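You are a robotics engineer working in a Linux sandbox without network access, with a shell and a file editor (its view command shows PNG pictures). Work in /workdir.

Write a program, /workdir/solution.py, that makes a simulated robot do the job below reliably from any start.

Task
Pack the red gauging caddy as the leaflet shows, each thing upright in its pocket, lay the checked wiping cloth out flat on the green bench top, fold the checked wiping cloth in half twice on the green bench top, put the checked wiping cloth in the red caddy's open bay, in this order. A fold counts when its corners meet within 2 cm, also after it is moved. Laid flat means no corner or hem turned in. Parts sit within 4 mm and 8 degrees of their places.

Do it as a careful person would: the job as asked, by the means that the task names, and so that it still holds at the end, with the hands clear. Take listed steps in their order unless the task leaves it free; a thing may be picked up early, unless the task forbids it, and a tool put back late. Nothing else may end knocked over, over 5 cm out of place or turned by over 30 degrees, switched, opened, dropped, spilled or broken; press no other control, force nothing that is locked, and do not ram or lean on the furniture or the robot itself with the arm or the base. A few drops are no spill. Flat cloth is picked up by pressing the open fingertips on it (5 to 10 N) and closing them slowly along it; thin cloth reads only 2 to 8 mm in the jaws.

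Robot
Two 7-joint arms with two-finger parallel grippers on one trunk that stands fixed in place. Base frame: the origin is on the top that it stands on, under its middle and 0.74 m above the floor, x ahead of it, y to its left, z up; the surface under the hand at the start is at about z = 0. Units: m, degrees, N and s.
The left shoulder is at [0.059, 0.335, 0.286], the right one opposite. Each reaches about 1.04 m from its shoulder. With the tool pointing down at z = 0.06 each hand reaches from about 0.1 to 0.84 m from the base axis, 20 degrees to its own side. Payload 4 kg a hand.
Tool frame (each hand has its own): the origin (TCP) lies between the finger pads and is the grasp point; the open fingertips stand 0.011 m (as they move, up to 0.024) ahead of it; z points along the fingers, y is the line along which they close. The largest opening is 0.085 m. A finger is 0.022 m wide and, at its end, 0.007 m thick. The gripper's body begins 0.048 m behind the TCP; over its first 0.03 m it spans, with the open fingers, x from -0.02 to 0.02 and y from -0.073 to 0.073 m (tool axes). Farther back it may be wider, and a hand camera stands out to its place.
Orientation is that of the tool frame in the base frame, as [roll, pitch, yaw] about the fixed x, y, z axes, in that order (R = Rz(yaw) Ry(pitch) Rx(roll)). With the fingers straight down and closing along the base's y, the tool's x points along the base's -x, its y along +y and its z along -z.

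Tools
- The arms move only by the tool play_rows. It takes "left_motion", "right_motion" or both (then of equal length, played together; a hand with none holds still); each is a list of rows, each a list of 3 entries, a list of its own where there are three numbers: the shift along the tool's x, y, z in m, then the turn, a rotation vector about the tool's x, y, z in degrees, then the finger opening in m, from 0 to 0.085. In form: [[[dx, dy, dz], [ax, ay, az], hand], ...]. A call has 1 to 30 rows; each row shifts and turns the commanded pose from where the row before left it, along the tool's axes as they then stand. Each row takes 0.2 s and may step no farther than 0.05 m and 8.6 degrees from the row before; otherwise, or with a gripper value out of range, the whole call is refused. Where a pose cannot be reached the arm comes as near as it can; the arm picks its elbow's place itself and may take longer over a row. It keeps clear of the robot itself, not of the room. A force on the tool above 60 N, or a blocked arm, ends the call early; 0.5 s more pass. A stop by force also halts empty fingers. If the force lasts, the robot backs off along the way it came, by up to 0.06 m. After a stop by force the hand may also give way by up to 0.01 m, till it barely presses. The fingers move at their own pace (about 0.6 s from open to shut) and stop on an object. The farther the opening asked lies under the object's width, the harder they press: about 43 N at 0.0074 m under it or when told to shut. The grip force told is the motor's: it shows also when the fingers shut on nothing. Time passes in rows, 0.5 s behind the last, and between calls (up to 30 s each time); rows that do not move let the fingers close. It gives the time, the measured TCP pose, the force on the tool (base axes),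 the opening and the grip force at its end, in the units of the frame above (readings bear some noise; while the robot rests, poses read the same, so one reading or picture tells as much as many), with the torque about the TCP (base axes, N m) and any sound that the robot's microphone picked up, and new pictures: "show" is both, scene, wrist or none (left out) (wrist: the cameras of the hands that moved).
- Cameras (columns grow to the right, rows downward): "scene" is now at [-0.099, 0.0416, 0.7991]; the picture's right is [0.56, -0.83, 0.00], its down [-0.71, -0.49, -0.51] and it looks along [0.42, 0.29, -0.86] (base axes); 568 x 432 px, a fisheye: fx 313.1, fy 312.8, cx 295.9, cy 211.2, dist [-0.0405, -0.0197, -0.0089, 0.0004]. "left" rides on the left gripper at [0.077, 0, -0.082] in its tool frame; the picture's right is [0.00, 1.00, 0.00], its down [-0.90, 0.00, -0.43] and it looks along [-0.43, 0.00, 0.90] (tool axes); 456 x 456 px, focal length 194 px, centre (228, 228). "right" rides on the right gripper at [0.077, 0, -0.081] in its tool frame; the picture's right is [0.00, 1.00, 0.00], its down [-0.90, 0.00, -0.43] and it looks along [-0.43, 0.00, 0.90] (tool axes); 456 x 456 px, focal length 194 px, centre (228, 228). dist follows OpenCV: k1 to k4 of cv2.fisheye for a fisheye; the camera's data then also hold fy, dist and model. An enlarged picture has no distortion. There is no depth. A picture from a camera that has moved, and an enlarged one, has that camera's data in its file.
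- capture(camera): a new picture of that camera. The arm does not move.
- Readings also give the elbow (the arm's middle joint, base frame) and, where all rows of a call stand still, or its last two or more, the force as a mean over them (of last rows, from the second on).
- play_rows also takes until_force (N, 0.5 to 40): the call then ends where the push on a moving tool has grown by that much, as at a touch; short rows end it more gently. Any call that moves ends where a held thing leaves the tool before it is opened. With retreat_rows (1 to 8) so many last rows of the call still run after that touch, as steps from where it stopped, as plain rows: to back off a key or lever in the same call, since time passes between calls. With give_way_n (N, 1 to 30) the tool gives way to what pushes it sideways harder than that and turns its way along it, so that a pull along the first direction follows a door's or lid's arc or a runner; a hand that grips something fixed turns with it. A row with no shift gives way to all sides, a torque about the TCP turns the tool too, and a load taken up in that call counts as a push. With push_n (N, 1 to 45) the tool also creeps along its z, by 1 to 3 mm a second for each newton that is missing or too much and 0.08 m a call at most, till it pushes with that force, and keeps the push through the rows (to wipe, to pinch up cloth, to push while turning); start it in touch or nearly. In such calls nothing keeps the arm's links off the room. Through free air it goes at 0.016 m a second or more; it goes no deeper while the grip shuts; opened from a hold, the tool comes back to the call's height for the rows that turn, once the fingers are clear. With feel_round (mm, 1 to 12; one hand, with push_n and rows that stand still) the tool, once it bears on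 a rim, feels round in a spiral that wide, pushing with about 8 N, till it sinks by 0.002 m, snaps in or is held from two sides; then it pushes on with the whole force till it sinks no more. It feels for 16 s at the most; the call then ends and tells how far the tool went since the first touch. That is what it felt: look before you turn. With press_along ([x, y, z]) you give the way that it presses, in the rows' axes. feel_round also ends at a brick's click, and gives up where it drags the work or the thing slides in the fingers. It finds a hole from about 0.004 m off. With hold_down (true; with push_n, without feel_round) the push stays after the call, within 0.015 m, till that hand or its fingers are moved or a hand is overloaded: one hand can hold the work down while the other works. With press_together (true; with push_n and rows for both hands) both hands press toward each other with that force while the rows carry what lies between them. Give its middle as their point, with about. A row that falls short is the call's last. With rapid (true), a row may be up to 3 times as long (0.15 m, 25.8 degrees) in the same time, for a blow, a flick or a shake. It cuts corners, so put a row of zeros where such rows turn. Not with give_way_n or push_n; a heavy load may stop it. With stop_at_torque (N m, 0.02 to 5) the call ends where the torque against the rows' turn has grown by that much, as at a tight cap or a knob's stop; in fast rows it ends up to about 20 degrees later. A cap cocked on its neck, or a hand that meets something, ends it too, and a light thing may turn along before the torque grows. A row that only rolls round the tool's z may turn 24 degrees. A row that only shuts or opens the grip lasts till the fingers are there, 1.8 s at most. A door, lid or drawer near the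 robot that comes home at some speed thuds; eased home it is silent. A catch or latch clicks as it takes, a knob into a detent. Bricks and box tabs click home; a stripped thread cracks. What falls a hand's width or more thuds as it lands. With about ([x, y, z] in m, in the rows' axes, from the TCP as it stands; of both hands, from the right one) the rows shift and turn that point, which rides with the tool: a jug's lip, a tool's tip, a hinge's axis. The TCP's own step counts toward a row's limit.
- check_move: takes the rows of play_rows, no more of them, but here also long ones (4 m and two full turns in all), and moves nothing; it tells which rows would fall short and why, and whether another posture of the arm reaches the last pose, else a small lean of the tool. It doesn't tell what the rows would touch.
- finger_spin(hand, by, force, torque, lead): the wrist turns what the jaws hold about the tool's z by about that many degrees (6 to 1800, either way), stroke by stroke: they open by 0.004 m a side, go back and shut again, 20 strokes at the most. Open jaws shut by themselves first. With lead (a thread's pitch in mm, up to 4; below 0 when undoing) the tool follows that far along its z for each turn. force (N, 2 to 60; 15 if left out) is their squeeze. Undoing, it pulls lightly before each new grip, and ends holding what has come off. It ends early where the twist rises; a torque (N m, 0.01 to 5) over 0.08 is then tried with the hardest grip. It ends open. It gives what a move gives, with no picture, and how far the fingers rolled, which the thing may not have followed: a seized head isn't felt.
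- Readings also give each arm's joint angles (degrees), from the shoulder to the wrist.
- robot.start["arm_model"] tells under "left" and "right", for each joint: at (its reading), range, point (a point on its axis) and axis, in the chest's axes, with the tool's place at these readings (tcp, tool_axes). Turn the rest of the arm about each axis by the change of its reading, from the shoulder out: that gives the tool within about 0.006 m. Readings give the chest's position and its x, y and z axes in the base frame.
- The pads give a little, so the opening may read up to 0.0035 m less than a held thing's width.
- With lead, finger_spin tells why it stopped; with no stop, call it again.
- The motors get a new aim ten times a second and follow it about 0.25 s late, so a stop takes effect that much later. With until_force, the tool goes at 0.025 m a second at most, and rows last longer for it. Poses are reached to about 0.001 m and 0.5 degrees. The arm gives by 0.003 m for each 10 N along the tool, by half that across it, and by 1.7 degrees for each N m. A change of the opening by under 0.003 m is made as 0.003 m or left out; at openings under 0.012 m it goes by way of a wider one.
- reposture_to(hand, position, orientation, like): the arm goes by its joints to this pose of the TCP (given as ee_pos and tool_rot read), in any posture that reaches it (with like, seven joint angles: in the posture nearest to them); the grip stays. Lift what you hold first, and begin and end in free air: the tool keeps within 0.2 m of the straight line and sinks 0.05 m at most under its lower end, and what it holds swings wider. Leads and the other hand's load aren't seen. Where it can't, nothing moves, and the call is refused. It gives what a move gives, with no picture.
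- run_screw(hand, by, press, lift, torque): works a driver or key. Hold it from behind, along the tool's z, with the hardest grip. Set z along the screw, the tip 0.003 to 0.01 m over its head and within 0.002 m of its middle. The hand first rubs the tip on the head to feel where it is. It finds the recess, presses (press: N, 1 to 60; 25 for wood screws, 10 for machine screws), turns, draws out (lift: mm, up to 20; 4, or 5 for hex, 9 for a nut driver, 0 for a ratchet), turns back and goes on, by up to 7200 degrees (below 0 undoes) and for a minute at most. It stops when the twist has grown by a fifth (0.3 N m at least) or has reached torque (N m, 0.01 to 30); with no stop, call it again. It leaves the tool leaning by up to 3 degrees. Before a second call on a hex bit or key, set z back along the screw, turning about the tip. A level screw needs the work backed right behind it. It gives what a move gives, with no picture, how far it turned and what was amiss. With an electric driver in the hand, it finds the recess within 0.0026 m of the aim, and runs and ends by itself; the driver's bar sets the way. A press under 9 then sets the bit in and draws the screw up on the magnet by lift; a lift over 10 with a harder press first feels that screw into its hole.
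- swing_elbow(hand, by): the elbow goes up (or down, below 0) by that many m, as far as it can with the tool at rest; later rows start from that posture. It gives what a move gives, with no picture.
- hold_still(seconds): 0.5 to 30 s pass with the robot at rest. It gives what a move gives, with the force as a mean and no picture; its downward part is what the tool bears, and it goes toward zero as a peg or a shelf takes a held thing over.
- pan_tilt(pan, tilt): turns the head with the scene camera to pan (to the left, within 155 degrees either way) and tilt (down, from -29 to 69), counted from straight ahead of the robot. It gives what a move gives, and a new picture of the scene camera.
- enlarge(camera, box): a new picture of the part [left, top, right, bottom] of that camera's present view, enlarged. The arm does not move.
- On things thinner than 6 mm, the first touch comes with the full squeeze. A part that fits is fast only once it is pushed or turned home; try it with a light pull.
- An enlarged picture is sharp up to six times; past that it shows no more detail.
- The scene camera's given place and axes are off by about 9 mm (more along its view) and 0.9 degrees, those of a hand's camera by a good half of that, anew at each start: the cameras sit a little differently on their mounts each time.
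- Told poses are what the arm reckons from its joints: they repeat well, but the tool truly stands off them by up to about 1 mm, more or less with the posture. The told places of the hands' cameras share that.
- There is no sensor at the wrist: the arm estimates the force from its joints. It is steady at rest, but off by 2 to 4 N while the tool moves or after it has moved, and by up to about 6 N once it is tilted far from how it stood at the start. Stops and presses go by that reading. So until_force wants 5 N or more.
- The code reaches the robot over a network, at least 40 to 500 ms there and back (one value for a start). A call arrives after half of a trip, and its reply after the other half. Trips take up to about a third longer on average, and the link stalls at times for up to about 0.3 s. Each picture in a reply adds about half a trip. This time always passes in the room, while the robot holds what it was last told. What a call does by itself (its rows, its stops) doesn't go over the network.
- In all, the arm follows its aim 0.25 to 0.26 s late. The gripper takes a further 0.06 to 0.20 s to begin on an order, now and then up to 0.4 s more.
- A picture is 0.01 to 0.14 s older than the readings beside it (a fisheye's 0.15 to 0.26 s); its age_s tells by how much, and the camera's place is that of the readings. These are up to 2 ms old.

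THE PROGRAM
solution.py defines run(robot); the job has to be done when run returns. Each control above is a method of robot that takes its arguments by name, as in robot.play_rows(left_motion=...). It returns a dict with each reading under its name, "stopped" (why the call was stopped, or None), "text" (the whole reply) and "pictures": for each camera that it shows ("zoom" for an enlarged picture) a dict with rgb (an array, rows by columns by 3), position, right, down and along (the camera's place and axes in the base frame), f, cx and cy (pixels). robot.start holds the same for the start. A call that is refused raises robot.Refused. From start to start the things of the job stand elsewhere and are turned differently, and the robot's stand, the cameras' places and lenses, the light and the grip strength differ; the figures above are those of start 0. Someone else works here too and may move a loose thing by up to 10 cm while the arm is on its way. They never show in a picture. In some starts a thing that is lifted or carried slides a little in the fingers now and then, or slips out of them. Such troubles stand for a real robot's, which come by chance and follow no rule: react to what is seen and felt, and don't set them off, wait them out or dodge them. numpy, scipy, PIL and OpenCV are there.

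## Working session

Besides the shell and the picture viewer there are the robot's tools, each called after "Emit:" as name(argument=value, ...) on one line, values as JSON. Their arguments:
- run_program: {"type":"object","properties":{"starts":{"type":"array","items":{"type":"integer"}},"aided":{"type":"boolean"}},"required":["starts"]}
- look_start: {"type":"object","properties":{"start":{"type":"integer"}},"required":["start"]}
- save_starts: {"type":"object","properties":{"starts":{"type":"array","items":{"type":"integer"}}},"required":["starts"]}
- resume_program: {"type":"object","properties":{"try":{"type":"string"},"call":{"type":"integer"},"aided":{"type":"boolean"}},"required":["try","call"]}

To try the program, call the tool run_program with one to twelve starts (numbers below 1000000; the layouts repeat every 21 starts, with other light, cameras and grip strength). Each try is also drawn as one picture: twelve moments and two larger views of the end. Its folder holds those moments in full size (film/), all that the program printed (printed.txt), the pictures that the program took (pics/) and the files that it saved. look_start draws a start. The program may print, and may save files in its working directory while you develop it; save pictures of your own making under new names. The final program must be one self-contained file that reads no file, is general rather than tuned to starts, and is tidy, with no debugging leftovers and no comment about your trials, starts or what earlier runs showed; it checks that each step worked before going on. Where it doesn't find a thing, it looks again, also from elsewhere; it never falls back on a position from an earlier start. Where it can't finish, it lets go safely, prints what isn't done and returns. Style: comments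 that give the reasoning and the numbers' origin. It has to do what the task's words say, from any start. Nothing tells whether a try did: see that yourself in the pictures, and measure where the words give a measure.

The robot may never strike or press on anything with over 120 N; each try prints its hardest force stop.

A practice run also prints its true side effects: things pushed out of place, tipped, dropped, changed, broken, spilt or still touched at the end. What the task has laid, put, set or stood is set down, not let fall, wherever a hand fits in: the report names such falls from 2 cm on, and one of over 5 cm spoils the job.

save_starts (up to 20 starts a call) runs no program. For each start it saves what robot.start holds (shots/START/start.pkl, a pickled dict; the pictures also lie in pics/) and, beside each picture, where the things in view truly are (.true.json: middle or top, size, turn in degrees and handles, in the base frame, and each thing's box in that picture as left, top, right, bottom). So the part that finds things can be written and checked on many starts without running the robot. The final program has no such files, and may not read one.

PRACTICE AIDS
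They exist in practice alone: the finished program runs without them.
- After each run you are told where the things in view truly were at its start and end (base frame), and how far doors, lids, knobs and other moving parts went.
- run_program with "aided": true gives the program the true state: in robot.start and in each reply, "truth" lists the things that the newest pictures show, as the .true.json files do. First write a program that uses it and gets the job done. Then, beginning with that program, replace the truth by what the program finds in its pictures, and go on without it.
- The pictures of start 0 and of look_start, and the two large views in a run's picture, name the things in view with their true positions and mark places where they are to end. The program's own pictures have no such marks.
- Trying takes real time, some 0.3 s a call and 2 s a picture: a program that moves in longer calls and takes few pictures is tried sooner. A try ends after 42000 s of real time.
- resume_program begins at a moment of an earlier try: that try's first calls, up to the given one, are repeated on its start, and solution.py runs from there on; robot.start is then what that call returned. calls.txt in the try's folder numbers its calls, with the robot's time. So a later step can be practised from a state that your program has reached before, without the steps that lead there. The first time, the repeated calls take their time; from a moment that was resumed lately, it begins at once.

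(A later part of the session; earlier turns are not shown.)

```bash
cd /workdir; ls; wc -l src/*.py; cat src/p6.py
```

```text
cl.sh
col.py
cv.py
dev.py
devc.py
e1.py
e10.py
e11.py
e12.py
e13.py
e14.py
e15.py
e16.py
e17.py
e18.py
e19.py
e2.py
e20.py
e21.py
e22.py
e23.py
e24.py
e3.py
e4.py
e5.py
e6.py
e7.py
e8.py
e9.py
fake.py
fake2.py
ik.py
kin.py
lg.sh
lib0.py
lib1.py
lib2.py
lib3.py
lib4.py
lib5.py
lib6.py
meas.py
mk.py
mk2.py
mm.py
mn.py
mont.py
off.py
pf.py
pics
pl.sh
plan.py
prof.py
runs
shots
sm.sh
solution.py
spyl.py
src
src_029
src_030
src_034
src_036
ss.py
start0
t1.py
t10.py
t11.py
t12.py
t13.py
t14.py
t15.py
t16.py
t17.py
t18.py
t19.py
t2.py
t20.py
t21.py
t22.py
t23.py
t24.py
t25.py
t26.py
t27.py
t28.py
t29.py
t3.py
t30.py
t31.py
t32.py
t33.py
t34.py
t35.py
t36.py
t37.py
t38.py
t39.py
t4.py
t5.py
t6.py
t7.py
t8.py
t9.py
vt.py
x1.py
x2.py
x3.py
x4.py
x5.py
x6.py
   336 src/p0.py
   164 src/p1.py
   395 src/p2.py
   789 src/p3.py
   171 src/p4.py
   190 src/p5.py
   243 src/p6.py
    50 src/p9.py
  2338 total


# ---------------------------------------------------------------- folding and stowing

# The first fold: the pinches' way as pairs of how far they are across the bench
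# and how high. The cloth hangs free from 0.155 on.
HANGING = ((-0.01, 0.04), (-0.06, 0.11), (-0.11, 0.155), (-0.135, 0.155))
# Laying it down, with a third figure for how far the hands have rolled over with it.
LAYING = ((-0.135, 0.143), (-0.085, 0.133), (-0.04, 0.11, 0.4), (0, 0.07, 0.8), (0.028, 0.033, 1), (0.04, 0.016, 1))
LEAVING = ((0.052, 0.036, 0.8), (0.04, 0.05))
# The pinched ridge stays standing; a pass of the open fingers lays it over.
BRUSHING = ((0.028, 0.009), (0.08, 0.009), (0.08, 0.06))
ROLL = {"left": 35, "right": 18}
HEM_INSET = {"left": 0.0125, "right": 0.021}
MID_SHIFT = {"left": -0.002, "right": -0.002}
# The second fold: the share of the way, the height, the tool's pitch, twist and roll, and a
# shift toward the first crease. Pitch and twist make the gripped edge's long free end flop
# forward. The shift lands that end outside the crease, so it cannot tuck under, and the roll
# keeps the hems in the air until the shift is taken back.
PAGE_TURN = ((0.02, 0.016, 45, 2, 0, 0), (0.07, 0.03, 85, 15, 0, 0), (0.165, 0.045, 115, 25, 0, 0),
             (0.29, 0.075, 135, 25, 0, 0), (0.395, 0.105, 140, 25, 0, 0), (0.51, 0.122, 135, 25, 0, 0),
             (0.64, 0.12, 125, 12, 0, 0.008), (0.775, 0.1, 120, 0, 5, 0.024), (0.875, 0.075, 120, -4, 20, 0.03),
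             (0.95, 0.05, 120, 0, 20, 0.014), (0.985, 0.03, 120, 0, 10, 0.002), (1, 0.018, 120, 0, 0, 0))
# Lifting the packet off the bench by an edge: its way inward, its height, and the tool's pitch.
HANG_RISE = ((0.002, 0.018, 45), (0.01, 0.038, 80), (0.028, 0.06, 90), (0.055, 0.087, 90), (0.09, 0.112, 90),
             (0.115, 0.16, 90), (0.1, 0.22, 90))
# Into the bay: how far the fingertips are toward its outer wall from its middle, and how high.
STOWING = ((0.174, 0.22), (0.164, 0.185), (0.104, 0.165), (0.044, 0.125), (-0.008, 0.07), (-0.052, 0.016))
PAGE_GRIP, STOW_GRIP = 0.05, 0.018


class Folder(Spreader):
    """Folds the flat cloth twice and lays it in the bay."""

    def place_sheet(self, view):
        """Slide the flat cloth until the right hand reaches the middle of its near hem.
        The fingers lead by 0.07: a flat cloth that is turned on the spot rucks up."""
        bench, goal = self.room.bench, self.spot_at(0.073, 0.216)
        for _ in range(7):
            sheet = view.sheet()
            if not view.fills(sheet, SHEET):
                view = self.spread()
                continue
            turn = np.clip(sheet.yaw - bench.yaw, 3, 20) + bench.yaw - sheet.yaw
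            shift = goal + towards(sheet.yaw + turn) * SIDE / 2 - sheet.at
            if abs(shift @ bench.u) < 0.008 and abs(shift @ bench.v) < 0.014 and abs(turn) < 5:
                return view, sheet
            lead = unit(shift) * 0.07
            self.slide(sheet.at + lead, left_of(lead), [(sheet.at + shift + yawed(turn) @ lead, 1.6 * turn)])
            view = self.see_cloth(sheet.at + shift)
        raise GiveUp("the cloth could not be laid flat within reach of both hands")

    def pinch_hem(self, hand, sheet, sides, rot):
        """Pinch up the middle of the far hem (left hand) or the near one (right), and
        give that place, or None. The hand's camera finds it by the checks, to 0.001."""
        rig, end = self.rig, 1 if hand == "left" else -1
        middle = Place(sheet.world([end * SIDE / 2, 0, 0.002]), sheet.yaw)
        checks = patch((-0.004 * end, -0.055 * end), (-CHECK, CHECK), 0, 20)
        for _ in range(2):
            self.travel(hand, fingers_at(middle.at, rot) - rot[:, 2] * 0.12, rot, OPEN)
            view = TopView(rig.look_closely(hand, rig.look(hand), middle.world(checks * 1.3)), middle.at, 0.1, 0.0005)
            better, agreement = match_checks(view, middle, checks, sides)
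            middle = better if agreement > 0.5 else middle
            point = flat(middle.world([-end * HEM_INSET[hand], MID_SHIFT[hand], 0]))
            if 0.0017 < self.pinch(hand, point, rot, 0.038) < 0.006:
                return point
            self.undo_pinch(hand)
        return None

    def undo_pinch(self, hand):
        """Opening while they press, the fingertips draw the ridge flat again."""
        rot = self.rig.pose(hand)[1]
        self.rig.jaws(hand, np.arange(0.012, 0.05, 0.009), push_n=6, press_along=(rot.T @ -UP).tolist())
        self.rig.move(hand, [(self.rig.pose(hand)[0] + UP * 0.05, None, None)], step=0.015)

    def hem_attitudes(self, yaw, lean):
        """Both hands lean toward the robot, to reach; their cameras are on the far side."""
        return [attitude(yaw + 180, -towards(yaw) * angle) for angle in (18, lean)]

    def pinch_hems(self, view):
        """Both hands' pinches: their places, and how far the right hand leans."""
        for _ in range(3):
            view, sheet = self.place_sheet(view)
            near = sheet.world([0.016 - SIDE / 2, 0, 0])
            lean = next((angle for angle in range(38, 48) for rot in self.hem_attitudes(sheet.yaw, angle)[1:]
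                         if in_reach("right", fingers_at(near, rot), rot)), 48)
            left_rot, right_rot = self.hem_attitudes(sheet.yaw, lean)
            sides = view.blue_sides(sheet)
            far = self.pinch_hem("left", sheet, sides, left_rot)
            if far is not None:
                near = self.pinch_hem("right", sheet, sides, right_rot)
                if near is not None:
                    return far, near, lean
                self.undo_pinch("left")
                self.park("right")
            view = self.see_cloth(sheet.at)
        raise GiveUp("the cloth could not be pinched for its first fold")

    def fold_once(self, view):
        """Pinch the middles of two opposite hems, lift until the halves hang side by
        side, and lay them down sideways. They then match by their own weight."""
        rig, bench = self.rig, self.room.bench
        far, near, lean = self.pinch_hems(view)
        span, yaw = length(far - near) - 0.002, bearing(far - near)
        spot, spot_yaw = self.spot_at(0.085, 0.225), bench.yaw + 10

        def go(stations, step, opening, shares=itertools.repeat(1)):
            ways = {hand: [] for hand in HANDS}
            for (across, height, *rolled), share in zip(stations, shares):
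                point = near + (spot - near) * share + towards(spot_yaw + 90) * across + UP * height
                heading = yaw + (spot_yaw - yaw) * share
                rots = self.hem_attitudes(heading, lean + (44 - lean) * share + 3 * sum(rolled))
                for hand, rot, out in zip(HANDS, rots, (span, 0)):
                    rot = tilted(towards(heading + 90) * ROLL[hand] * sum(rolled)) @ rot
                    ways[hand].append((fingers_at(point + towards(heading) * out, rot), rot, opening))
            rig.play(rig.rows(ways, step, 8))

        go(HANGING, 0.02, 0.0, shares=(0, 0.5, 1, 1))
        go(LAYING, 0.012, 0.0)
        go(LAYING[-1:] * 4, 0.02, 0.04)
        go(LEAVING, 0.015, 0.04)
        go(BRUSHING, 0.012, 0.04)
        self.park("right")
        return self.see_cloth(Place(spot, spot_yaw).world([0.14, -0.035, 0])), spot_yaw

    def slide_to_edge(self, view, size, yaw, goal):
        """Slide and turn the folded cloth, which lies at about that yaw, to a place
        at the bench's edge. It turns while it is still 0.05 inside."""
        bench = self.room.bench
        for _ in range(5):
            place = view.rectangle(size, yaw + np.arange(-15, 16, 3))
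            if not view.fills(place, size):
                raise GiveUp("the cloth's fold is not neat")
            turn, shift = wrap(goal.yaw - place.yaw), goal.at - place.at
            # Every slide shifts the layers a little, so the limits are wide.
            if abs(turn) < 8 and -0.005 < shift @ bench.v < 0.004 and abs(shift @ bench.u) < 0.02:
                return place
            legs = [(goal.at, turn)]
            if abs(turn) > 20:
                # The packet swings on by 2 degrees as it goes over the edge.
                turn -= 2 * (size == PACKET)
                legs = [(goal.at - bench.v * 0.05 + bench.u * 0.025 * (size == STRIP), turn), (goal.at, turn)]
            self.slide(place.at, towards(place.yaw), legs)
            view, yaw = self.see_cloth(goal.at), goal.yaw
        raise GiveUp("the cloth could not be slid to the bench's edge")

    def on_edge(self, point, inward):
        """Where the fingertips belong on a line across the bench's edge: so far
        outside that the lower finger, 0.022 wide, just misses the bench."""
        bench = self.room.bench
        clear = bench.edge + 0.0005 + 0.011 * abs(inward @ bench.u)
        return point + inward * (clear - point @ bench.v) / (inward @ bench.v)

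    def grip_overhang(self, point, inward, pitch, opening):
        """Take all layers by their faces where they jut over the bench's edge, with the
        tool nearly level. Gives the tool's heading, or None if it holds nothing."""
        rig, heading = self.rig, heading_across(point, inward)
        rot = attitude(heading, inward * (pitch - 90))
        grip = fingers_at(point, rot)
        outside = grip - inward * 0.035
        self.travel("left", outside + UP * 0.1, rot, opening)
        rig.move("left", [(outside + UP * height, rot, None) for height in (0.05, 0, -0.004)])
        rig.move("left", [(grip - UP * 0.004, rot, None)], step=0.02)
        rig.move("left", [(grip - UP * 0.002, rot, 0.04), (grip, rot, 0.02)] + [(grip, rot, 0.0)] * 4)
        if 0.001 < rig.width("left") < 0.015:
            return heading
        rig.move("left", [(grip, rot, opening)] * 3 + [(outside, rot, None), (outside + UP * 0.1, rot, None)], step=0.02)
        return None

    def fold_again(self, view, yaw):
        """Slide the strip's far end over the bench's edge, take it there, and turn it
        like a page until its corners lie on those of the other end."""
        rig, bench = self.rig, self.room.bench
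        # 0.025 of overhang stands out stiffly; from 0.03 on it droops. The lower
        # layer juts out 0.007 farther than the upper one.
        goal = Place(self.spot_at(0.179, SIDE / 2 - 0.018), bench.yaw + 90)
        for _ in range(3):
            strip = self.slide_to_edge(view, STRIP, yaw, goal)
            inward, spine = -towards(strip.yaw), towards(strip.yaw + 90)
            lying = strip.world([0.005 - SIDE / 2, 0.004 - STRIP[1] / 2 + PAGE_GRIP, 0])
            start = self.on_edge(lying, inward)
            heading = self.grip_overhang(start + UP * 0.002, inward, 15, 0.06)
            if heading is not None:
                break
            view, yaw = self.see_cloth(goal.at), goal.yaw
        else:
            raise GiveUp("the cloth could not be gripped for its second fold")
        # The jaws hold what lies beyond their tips, and that much they stop short.
        end = lying - spine * 0.003 - inward * (SIDE - length(start - lying) + 0.004)
        way = []
        for share, height, pitch, twist, roll, aside in PAGE_TURN:
            rot = tilted(spine * roll) @ attitude(heading + twist, inward * (pitch - 90))
            way.append((fingers_at(start + (end - start) * share + spine * aside + UP * height, rot), rot, None))
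        rig.move("left", way, step=0.015)
        point, rot = rig.pose("left")
        back = point - rot[:, 2] * 0.045
        rig.move("left", [(point, rot, 0.038)] * 3 + [(back, rot, None), (back + UP * 0.04, rot, None)], step=0.015)
        return self.see_cloth(strip.world([-SIDE / 4, 0, 0])), strip.yaw

    def stow(self, view, yaw):
        """Take the packet by its four long hems, so that its layers cannot shift, let
        it hang, and draw it in over the bay's outer wall, which keeps it flat."""
        rig, bench, caddy = self.rig, self.room.bench, self.room.caddy
        goal = Place(self.spot_at(0.154, PACKET[0] / 2 - 0.023), bench.yaw + 180)
        for _ in range(3):
            packet = self.slide_to_edge(view, PACKET, yaw, goal)
            inward = towards(packet.yaw + 90)
            start = self.on_edge(packet.world([-STOW_GRIP, 0, 0]), inward)
            heading = self.grip_overhang(start + UP * 0.004, inward, 12, 0.065)
            if heading is not None:
                break
            view, yaw = self.see_cloth(goal.at), goal.yaw
        else:
            raise GiveUp("the folded cloth could not be gripped")
        way = []
        for gone, height, pitch in HANG_RISE:
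            rot = attitude(heading, inward * (pitch - 90))
            way.append((fingers_at(start + inward * gone + UP * height, rot), rot, None))
        rig.move("left", way, step=0.015)
        heading += wrap(caddy.yaw + 180 - packet.yaw)
        bay, outward = caddy.world(BAY_MIDDLE), towards(caddy.yaw + 90)
        tips = [bay + bench.u * STOW_GRIP + outward * out + UP * height for out, height in STOWING]
        rots = [attitude(heading, lean_to_reach("left", tip + UP * fingertip(0))) for tip in tips]
        way = [(fingers_at(tip, rot), rot, None) for tip, rot in zip(tips, rots)]
        rig.move("left", [(way[0][0] + bench.u * 0.11 - outward * 0.03, rots[0], None)] + way[:2], step=0.025)
        rig.move("left", way[2:], step=0.013)
        # As the jaws open the hand gives way, so that the inner finger stays put.
        point, rot = rig.pose("left")
        free = point + UP * 0.003 + outward * 0.016
        rig.move("left", [(point + outward * 0.007, rot, 0.018)] + [(free, rot, 0.036)] * 3
                 + [(free + UP * 0.08, rot, None)], step=0.012)

    def is_stowed(self):
        """Whether cloth covers a packet's worth of the bay's red floor, and none of its rim."""
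        rig, caddy = self.rig, self.room.caddy
        bay = caddy.world(BAY_MIDDLE)
        self.travel("left", *self.viewpoint("left", bay, 0.33), OPEN)
        view = TopView(rig.look_closely("left", rig.look("left"), bay + rings((0.15, 0))), bay, 0.2, 0.001, 0.015)
        cloth = view.seen & (view.warm < 0.12) & (view.green > -0.08) & (view.green < 0.065) & (view.light > -0.8)
        floor = caddy.world(BAY_MIDDLE + patch((-0.095, 0.095), (-0.095, 0.095), 0.015, 40))
        rim = caddy.world(BAY_MIDDLE + np.vstack([patch((-0.1, 0.1), (0.1, 0.1), CADDY_SIZE[2], 20)]
                                                 + [patch((x, x), (-0.08, 0.1), CADDY_SIZE[2], 20) for x in (-0.1, 0.1)]))
        return view.read(cloth, floor).mean() * 0.19 ** 2 > 0.8 * (SIDE / 2) ** 2 and view.read(cloth, rim).mean() < 0.2
```

```bash
cd /workdir; cat src/p4.py src/p5.py src/p9.py; cat t39.py
```

```text
# ---------------------------------------------------------------- seeing the cloth

# The cloth is a square with eight checks to a side. Of two opposite hems one runs
# along the outer edge of a blue stripe, whose middle lies STRIPE from it.
SIDE, CHECK, STRIPE = 0.316, 0.0395, 0.0065
CORNERS = np.array([[1, 1, 0], [-1, 1, 0], [-1, -1, 0], [1, -1, 0]])
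# Its outline when flat, folded once and folded twice.
SHEET, STRIP, PACKET = (SIDE, SIDE), (SIDE, 0.163), (0.163, 0.163)


def mirrored(vectors, along):
    """Level vectors mirrored about a direction."""
    normal = left_of(along)
    return vectors - 2 * np.multiply.outer(vectors @ normal, normal)


def match_checks(view, guess, points, sides, face=1):
    """Where a part of the cloth lies, by its checks, and how well they agree (up to 1).
    The points count from a corner or a hem's middle; face is -1 for the back."""
    wave = np.cos(2 * np.pi * (points[:, :2] + sides * STRIPE) / CHECK).sum(1)

    def score(place):
        warm = view.read(view.warm, place.world(points * [1, face, 1]))
        return -np.corrcoef(wave, warm)[0, 1] if warm.std() > 0 else 0.0

    # A wider search could lock on to the next check.
    shifts = np.arange(-0.012, 0.013, 0.006)
    starts = [guess.moved(change) for change in itertools.product(shifts, shifts, (-6, 0, 6))]
    return climb(score, max(starts, key=score), 0.003, 0.0003)


@dataclass
class Flap:
    """A corner that is turned in: where its tip lies and where it belongs, and at
    both places the directions of its longer and its shorter hem."""
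    tip: np.ndarray
    hems: np.ndarray
    home: np.ndarray
    home_hems: np.ndarray
    outward: np.ndarray  # square to its crease
    large: bool          # whether it takes in most of a hem and is too wide to wipe open

    @property
    def reach(self):
        return length(self.home - self.tip)


class ClothView(TopView):
    """A view of the cloth from above. Its outline is traced only where it borders
    on the bench top: the floor and the leaflet are too like it in colour."""

    def __init__(self, picture, centre, room, half=0.3, cell=0.001):
        super().__init__(picture, centre, half, cell, height=0.003)
        self.bench_top = room.bench
        box = block(CADDY_SIZE) + 0.003 * np.sign(block(CADDY_SIZE))
        hidden = self.silhouette(room.caddy.world(box)) | self.grown(self.silhouette(room.leaflet.world(LEAFLET)), 0.02)
        for side in (-1, 1):
            finger = block((0.03, 0.036, 0.05)) + [0, side * 0.056, -0.035] - CAMERA_AT
            hidden |= self.silhouette(self.eye + finger @ picture.carrier.T)
        # Where a bright picture clips the bench's green, its red is still under the cloth's.
        # So it is on the thin rims of the blue checks, whose blue clips first.
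        red, green, blue = np.moveaxis(cv2.GaussianBlur(self.rgb, (0, 0), 1.0), -1, 0)
        lit = self.seen & (self.warm < 0.15) & (self.light > -1.3)
        self.top = lit & np.where(green > 249, red < 248, (self.green > 0.065) & (blue < 250))
        self.top &= (green <= 249) | self.opened(self.top, 0.006)
        plain = lit & ~self.top & ~hidden
        plain &= self.grid @ room.bench.v < room.bench.edge - 0.003
        self.blue = -self.warm
        self.mask = np.zeros_like(plain)
        # The cloth is the patch with stripes, which make its blueness vary.
        for blob in self.blobs(self.opened(self.closed(plain, 0.003), 0.008), 0.004):
            inside = cv2.fillPoly(np.zeros(plain.shape, np.uint8), [blob.astype(np.int32)], 1) > 0
            if self.blue[inside].std() > 0.04:
                self.mask = ndimage.binary_fill_holes(self.closed(plain & self.grown(inside, 0.008), 0.014))
                break
        self.area = self.mask.sum() * cell ** 2
        self.outline = flat(self.grid[self.mask & self.grown(self.top & ~self.mask, 2 * cell)])
        self.middle = flat(self.grid[self.mask].mean(0)) if self.area else None

    def bench_edge(self):
        """Where the green ends toward the free edge, in this view, or None."""
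        bench, steps = self.bench_top, np.arange(-0.03, 0.03, self.cell)
        middle = self.grid.mean((0, 1)) @ bench.u
        lines = np.array([bench.at(middle + u, bench.edge) + np.outer(steps, bench.v)
                          for u in np.arange(-0.2, 0.2, 0.005)])
        green = self.read(self.top, lines)
        clean = (self.read(self.seen, lines).min(1) > 0.5) & (green[:, :8].min(1) > 0.5) & (green[:, -8:].max(1) < 0.5)
        return bench.edge + steps[0] + np.median(green[clean].sum(1) - 0.5) * self.cell if clean.sum() > 10 else None

    def beyond(self, place, size):
        """How far each point of the outline lies outside a rectangle."""
        return (abs(place.local(self.outline))[:, :2] - np.array(size) / 2).max(1)

    def rectangle(self, size, yaws):
        """The rectangle that holds the whole outline and has most of it on its sides."""
        def score(place):
            out = self.beyond(place, size)
            return np.mean(1 / (1 + (out / 0.003) ** 2) - np.clip(out - 0.003, 0, 0.03) * 100)

        starts = []
        for yaw in yaws:
            local = (self.outline @ yawed(yaw))[:, :2]
            ends = np.array([local.min(0) + np.array(size) / 2, local.max(0) - np.array(size) / 2])
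            starts += [Place(yawed(yaw) @ [x, y, 0], yaw) for x in ends[:, 0] for y in ends[:, 1]]
        return climb(score, max(starts, key=score), 0.004, 0.0005)[0]

    def sheet(self):
        """Where the cloth would lie if it were flat. Wrinkles draw it together, so
        the square is centred on it where it nearly spans the square."""
        place = self.rectangle(SHEET, self.bench_top.yaw + np.arange(-25, 65, 3))
        low, high = np.percentile(place.local(self.outline), (0.3, 99.7), axis=0)
        return Place(place.world(np.where(high - low > SIDE - 0.04, (low + high) / 2, 0)), place.yaw)

    def shortfalls(self, place, size):
        """How far the cloth stays from each corner of a rectangle, less what the
        corner juts over the bench's edge."""
        cloth, corners = flat(self.grid[self.mask]), place.world(CORNERS * [*size, 0] / 2)
        jutting = np.maximum(corners @ self.bench_top.v - self.bench_top.edge + 0.003, 0)
        return np.array([np.linalg.norm(cloth - corner, axis=1).min() for corner in corners]) - jutting

    def fills(self, place, size):
        """Whether the cloth has this rectangle's shape, to within the 0.02 that a fold allows."""
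        return self.shortfalls(place, size).max() < 0.022 and np.percentile(self.beyond(place, size), 98) < 0.012

    def turned_in(self, sheet, side):
        """The sheet's outward direction nearest to `side`, and three points on the
        cloth's edge there, each with what the cloth lacks of its full width."""
        outward = towards(sheet.yaw + 90 * round((bearing(side) - sheet.yaw) / 90))
        out, along, _ = Place(sheet.at, bearing(outward)).local(self.grid[self.mask]).T
        edges = {station: out[abs(along - station) < 0.012].max(initial=0) for station in (-0.11, 0, 0.11)}
        return outward, [(sheet.at + left_of(outward) * station + outward * edge, SIDE - edge + out.min())
                         for station, edge in edges.items()]

    def blue_sides(self, sheet):
        """For the sheet's x and y, 1 if the hem on the plus side is the blue one, else -1."""
        local, sides = sheet.local(self.outline), []
        depths = 0.002 + np.arange(20) * CHECK / 20
        for axis in np.eye(3)[:2]:
            on_hem = abs(local @ axis) > SIDE / 2 - 0.015
            inward = -np.outer(np.sign(local[on_hem] @ axis), depths)
            blue = self.read(self.blue, sheet.world(local[on_hem, None] + inward[..., None] * axis))
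            sides.append(1 if (blue * np.sin(2 * np.pi * inward / CHECK)).sum() < 0 else -1)
        return np.array(sides)

    def flaps(self, sheet):
        """The corners that are turned in. Each lies mirrored about the crease that
        cuts it off the sheet's square, and its own checks then tell exactly where."""
        sides, found = self.blue_sides(sheet), []
        ends = flat(cv2.approxPolyDP(hull(self.outline[:, :2] * 1000), 6, True)[:, 0]) / 1000
        edges = np.linspace(ends, np.roll(ends, 1, 0), 12)[1:-1]
        for corner in CORNERS[self.shortfalls(sheet, SHEET) > 0.022]:
            home = sheet.world(corner * SIDE / 2)
            crease = edges[:, np.linalg.norm(edges - home, axis=2).min(0).argmin()]
            on, along = crease[0], unit(crease[-1] - crease[0])
            outward = left_of(along) * np.sign((home - on) @ left_of(along))
            hems = np.array(sorted(np.diag(-corner)[:2], key=lambda hem: abs(yawed(sheet.yaw) @ hem @ outward)))
            depth = (home - on) @ outward
            large = depth > max(0.075, 0.75 * SIDE * abs(yawed(sheet.yaw) @ hems[0] @ outward))
            # A small flap bulges, which keeps its tip 0.012 nearer to the crease.
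            tip = Place(home - outward * (2 * depth - 0.012 * (not large)) + UP * 0.006,
                        bearing(mirrored(towards(sheet.yaw), along)))
            points = patch((0.004, 0.1), (0.004, 0.1), 0, 24) * -corner
            points = points[(Place(home, sheet.yaw).world(points) - on) @ outward > 0.015]
            if len(points) > 60:
                better, agreement = match_checks(self, tip, points, sides, -1)
                tip = better if agreement > 0.5 else tip
            found.append(Flap(flat(tip.at), (hems * [1, -1, 1]) @ yawed(tip.yaw).T,
                              home, hems @ yawed(sheet.yaw).T, outward, large))
        return sorted(found, key=lambda flap: (not flap.large, -flap.reach))


# ---------------------------------------------------------------- laying the cloth flat

def fingers_at(point, rot, opening=0.0):
    """The TCP that puts the fingertips at a point, their lower edge at its height.
    They are 0.022 wide."""
    return point - rot[:, 2] * fingertip(opening) + UP * 0.011 * abs(rot[2, 0])


def heading_across(point, line, wish=180):
    """The left hand's heading with the jaws closing along a line; of the two,
    the one whose last joint stands nearer to `wish`."""
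    return min((bearing(line) - 90, bearing(line) + 90), key=lambda h: abs(wrist_turn("left", point, h) - wish))


ONE_RIDGE = (0.0012, 0.0045)  # what the jaws read on one pinched-up layer


class Spreader(Worker):
    """Finds the cloth and lays it flat, with the left hand: the right one reaches
    only the cloth's nearest hem."""

    turned = None  # the large flap that was laid back last

    def spot_at(self, beyond, inside, height=0.0):
        """A point that far beyond the caddy and that far inside the bench's free edge."""
        bench = self.room.bench
        return bench.at(self.room.caddy.at @ bench.u + CADDY_SIZE[0] / 2 + beyond, bench.edge - inside, height)

    def look_down(self, centre, turn=0):
        """A view from 0.4 above. The picture's short way lies along the bench, and
        its free part's middle is 0.043 beside the camera's aim."""
        rig, heading = self.rig, self.room.bench.yaw + 195 + turn
        turn = wrist_turn("left", centre, heading)
        self.travel("left", *self.viewpoint("left", centre + towards(heading) * 0.043, 0.4, turn), OPEN)
        return ClothView(rig.look_closely("left", rig.look("left"), centre + rings((0.24, 0))), centre, self.room)

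    def see_cloth(self, centre):
        """A view with the cloth in its middle. Where it is not near the expected
        place, the hand turns, and then searches the bench's free side."""
        places = [centre, centre] + [self.spot_at(beyond, 0.2) for beyond in (0.2, 0.4, -0.45)]
        for centre, turn in zip(places, (0, -40, 0, 0, 0)):
            view = self.look_down(centre, turn)
            if view.area and length(view.middle - centre) > 0.05:
                view = self.look_down(view.middle)
            if len(view.outline) > 200:
                self.room.bench.note_edge(view.bench_edge())
                return view
        raise GiveUp("the cloth was not found")

    def land(self, hand, point, rot, opening):
        """Set the open fingertips down on the cloth until they bear with 5 N."""
        if not self.travel(hand, fingers_at(flat(point) + UP * 0.05, rot, opening), rot, opening):
            raise GiveUp("the cloth is out of the %s hand's reach" % hand)
        self.rig.move(hand, [(fingers_at(flat(point) + UP * 0.009, rot, opening), rot, None)])
        self.rig.move(hand, [(fingers_at(flat(point) - UP * 0.006, rot, opening), rot, None)], until_force=5.0)

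    def pinch(self, hand, point, rot, opening):
        """Press the fingertips on the cloth and shut them slowly; gives what they read."""
        self.land(hand, point, rot, opening)
        self.rig.jaws(hand, [opening, *np.arange(opening, 0.011, -0.009), 0], push_n=6,
                      press_along=(rot.T @ -UP).tolist())
        return self.rig.width(hand)

    def unpinch(self, hand):
        """Cloth clings to jaws that open by less than 0.035."""
        self.rig.jaws(hand, [0.04] * 3)
        self.rig.move(hand, [(self.rig.pose(hand)[0] + UP * 0.05, None, None)], step=0.015)

    def slide(self, point, line, legs, opening=OPEN):
        """Press both fingertips on the cloth, along a line, and take it through
        legs of a place and a turn. It clings to the pads more than to the bench."""
        heading = heading_across(point, line, 180 - legs[-1][1] / 2)
        self.land("left", point, attitude(heading), opening)
        height = self.rig.pose("left")[0][2]
        self.rig.move("left", [(flat(place) + UP * height, attitude(heading + turn), None) for place, turn in legs],
                      step=0.01, turn=5, push_n=7)
        self.rig.rise("left", height + 0.055)

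    def smooth(self, point, outward, opening, lean=0.0):
        """One fingertip pins the cloth while the other wipes outward as the jaws open;
        a lean puts the load on the first. The hand turns round if its camera needs room."""
        rig = self.rig
        heading = heading_across(point, outward, wrist_turn("left", point, heading_and_lean(rig.pose("left")[1])[0]))
        rots = np.array([attitude(heading + turn, -outward * lean) for turn in (0, 180)])
        gaps = self.room.clearance([point + outward * opening / 2 + UP * 0.02] * 2, rots, hand_balls(opening), low=True)
        rot = rots[np.minimum(gaps, 0.008).argmax()]
        self.land("left", point + outward * 0.006, rot, 0.012)
        level = rig.pose("left")[0][2] - fingertip(0.012)
        way = [(flat(point) + outward * width / 2 + UP * (level + fingertip(width)), rot, width)
               for width in np.linspace(0.012, opening, 9)[1:]]
        rig.move("left", way + way[-1:], push_n=5)
        rig.rise("left", way[-1][0][2] + 0.04)

    def turn_back(self, flap, attempt):
        """Pinch a large flap up by its tip and lay it back where it belongs. So near
        the tip, with one finger just off its long hem, the layer under it stays."""
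        rig = self.rig
        along, across, opening = ((0.012, 0.014, 0.032), (0.012, 0.012, 0.03), (0.014, 0.016, 0.036))[attempt % 3]
        (long, short), (home_long, home_short) = flap.hems, flap.home_hems
        point = flap.tip + long * along + short * across
        turn = wrap(bearing(home_long) - bearing(long))
        heading = heading_across(point, short, 180 - turn / 2)
        self.pinch("left", point, attitude(heading), opening)
        rig.move("left", [(point + UP * 0.06 + unit(flap.home - flap.tip) * 0.012 + long * 0.005, None, None)], step=0.02)
        if not ONE_RIDGE[0] < rig.width("left") < ONE_RIDGE[1]:
            rig.move("left", [(point + UP * 0.03, None, None)], step=0.02)
            return self.unpinch("left")
        # A low arc, with the long hem a little slack, that ends 0.03 too far across
        # it: a taut or upright hem would stay turned in as a narrow strip.
        goal = flap.home + home_long * (along + 0.006) + home_short * (across + opening / 2 - 0.03)
        # The camera ends on the leaflet's side, and the hand leans away from it if need be.
        leans = np.outer(np.arange(0, 16, 3), towards(heading + turn))
        gaps = self.room.clearance([goal + UP * 0.032] * len(leans), np.array([attitude(heading + turn, lean) for lean in leans]),
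                                   hand_balls(0.04), low=True)
        lean, way = leans[np.minimum(gaps, 0.004).argmax()], []
        for share in np.linspace(0.2, 1, 9):
            gone = (1 - np.cos(np.pi * share)) / 2
            height = 0.325 * length(flap.home - point) * abs(np.sin(np.pi * share)) ** 0.8 + 0.002 + 0.006 * gone
            rot = attitude(heading + turn * share, lean * gone)
            way.append((fingers_at(point + (goal - point) * gone + UP * height, rot), rot, None))
        rig.move("left", way, step=0.02)
        self.unpinch("left")
        self.smooth(goal + home_short * 0.04, -home_short, 0.07)

    def brush_out(self, flap, attempt):
        """Brush a small flap open with the shut fingers, which pass just over the flat
        cloth, from on the flap; or else lower, and from behind its tip."""
        outward = flap.outward
        start, height = flap.tip - outward * 0.015, 0.0055
        if attempt == 0:
            start, height = flap.tip + unit(flap.hems.sum(0)) * 0.02 + outward * max(0, flap.reach / 2 - 0.065), 0.008
        rot = attitude(heading_across(start, outward))
        begin, end = (fingers_at(point + UP * height, rot) for point in (start, flap.tip + outward * (flap.reach + 0.012)))
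        self.travel("left", begin + UP * 0.04, rot, 0.0)
        self.rig.move("left", [(begin, rot, None)])
        self.rig.move("left", [(end, rot, None), (end + UP * 0.04, rot, None)], step=0.015)

    def plough(self, outward, edge):
        """Wipe open a hem that is turned in, from its narrow end on. The strip is about
        as wide as what the cloth lacks, and the fingers come down just inside it."""
        for point, lack in sorted(edge, key=lambda station: station[1]):
            self.smooth(point - outward * (max(lack, 0.02) + 0.02), outward, OPEN, lean=2.5)

    def spread(self):
        """Open the turned-in corners, the largest first, at a spot with room all round.
        A large one drags the cloth by some 0.06 as it opens, so it starts farther off."""
        centre, yaw, pinched, brushed = self.spot_at(0.234, 0.19), self.room.bench.yaw + 22, 0, 0
        for attempt in range(14):
            view = self.see_cloth(centre)
            sheet = view.sheet()
            flaps, centre = view.flaps(sheet), sheet.at
            large = any(flap.large for flap in flaps)
            outward, edge = view.turned_in(sheet, -self.turned.home_hems[1]) if self.turned else (None, [])
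            # In its middle a flat cloth lacks up to 0.009, as it is not quite square.
            hem_in = any(lack > 0.013 for _, lack in edge[1:2])
            if not flaps and not hem_in:
                break
            spot = self.spot_at(0.234, 0.19) if large else self.spot_at(0.224, 0.23)
            # The fingers press along the diagonal without flaps.
            line = left_of(unit(flaps[0].home - sheet.at)) if flaps else outward
            if large and (attempt == 0 or length(sheet.at - spot) > 0.02 or abs(yaw - sheet.yaw) > 6):
                # The cloth lags in a turn. It ends with the crease's pointed end ahead,
                # which lays that corner low; a curled one would keep the hem turned in.
                turn = yaw - sheet.yaw + np.clip(0.4 * (yaw - sheet.yaw), -6, 6)
                ahead = yawed(yaw - sheet.yaw) @ flaps[0].home_hems[0]
                self.slide(sheet.at, line, [(spot - ahead * 0.04, turn), (spot, turn)])
                centre = spot
            elif length(sheet.at - spot) > 0.04:
                self.slide(sheet.at, line, [(spot, 0)])
                centre = spot
            elif large:
                self.turn_back(flaps[0], pinched)
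                pinched, self.turned = pinched + 1, flaps[0]
            elif hem_in:
                self.plough(outward, edge)
            else:
                self.brush_out(flaps[0], brushed)
                brushed += 1
        else:
            raise GiveUp("the cloth does not lie flat")
        if pinched:
            # The crease has left wrinkles at its pointed end; a short tow draws them out.
            pointed = self.turned.home + self.turned.home_hems[0] * SIDE
            corner = min(sheet.world(CORNERS * SIDE / 2), key=lambda corner: length(corner - pointed))
            outward = unit(corner - sheet.at)
            self.slide(corner - outward * 0.056, left_of(outward), [(corner - outward * 0.031, 0)], 0.04)
            view = self.see_cloth(sheet.at)
        return view


# ---------------------------------------------------------------- the job

class Job(Packer, Folder):
    """The task's steps in their order; each is checked before the next begins."""

    def __init__(self, rig):
        super().__init__(rig)
        self.to_do = ["pack the caddy", "lay the cloth flat", "fold the cloth twice", "put the cloth in the bay"]

    def do(self):
        self.get_bearings()
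        self.pack()
        self.to_do.pop(0)
        self.park("right")
        view = self.spread()
        self.to_do.pop(0)
        view, yaw = self.fold_again(*self.fold_once(view))
        self.to_do.pop(0)
        self.stow(view, yaw)
        if not self.is_stowed():
            raise GiveUp("the folded cloth does not lie flat in the bay")
        self.to_do.pop(0)

    def finish(self):
        """Set down whatever a hand still holds, and take both hands away."""
        rig = self.rig
        if self.held:
            thing, grip = self.held
            self.set_down(thing, grip, grip.on(thing))
        pinching = [hand for hand in HANDS if rig.asked[hand] == 0 and rig.width(hand) > 0.001]
        for hand in pinching:
            point = rig.pose(hand)[0]
            rig.move(hand, [(flat(point) + UP * min(point[2], 0.045), None, None)], step=0.02, until_force=6.0)
        for hand in pinching:
            self.unpinch(hand)
        if self.room and self.room.caddy:
            for hand in HANDS:
                self.park(hand)


def run(robot):
    job = Job(Rig(robot))
    for part in (job.do, job.finish):
        try:
            part()
        except Exception as trouble:  # whatever it is, the hands must still let go
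            print("Stopped: %s." % trouble)
    print("Not done: %s." % "; ".join(job.to_do) if job.to_do else "The job is done.")
# top layer's offset at the strip's ends after M1
from off import *
import re,sys,glob
for b in sys.argv[1:]:
  for f in sorted(glob.glob(f'runs/{b}_*/log.txt')):
    L=open(f).read(); run=f.split('/')[1]
    if '== fold_again' not in L: continue
    n=int(re.findall(r'see #(\d+)',L.split('== fold_again')[0])[-1]); D=recs(run); R=room(D); sides=np.array(eval(re.findall(r'hem left sides \[(.*?)\]',L)[-1].strip().replace('  ',' ').replace(' ',',')))
    d=next(d for d in D if d['file'].startswith('p%03d_'%n)); c=np.array(cloth(d)['own_corners']); v=ClothView(pic(d),flat(cloth(d)['centre']),R); st=v.rectangle(STRIP,55+np.arange(-15,16,3)); out=[]
    for x0 in (-.135,-.08,0,.08,.135):
        xs=x0+(np.arange(40)-19.5)*CHECK/40; pts=np.array([[x,y,.005] for x in xs for y in np.linspace(-.06,.04,20)]); w=v.read(v.blue,st.world(pts)); z=((w-w.mean())*np.exp(2j*np.pi*(pts[:,0]+sides[0]*STRIPE)/CHECK)).mean()
        out.append('%5.1f(%.2f)'%(np.angle(z)/2/np.pi*CHECK*1000,abs(z)/w.std()))
    q=st.local(c)[:,0]*1000; print(run[-3:],' '.join(out),'| c2 %.0f c1 %.0f c3 %.0f c0 %.0f'%(q[2],q[1],q[3],q[0]),'top',cloth(d)['top_z'])
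```

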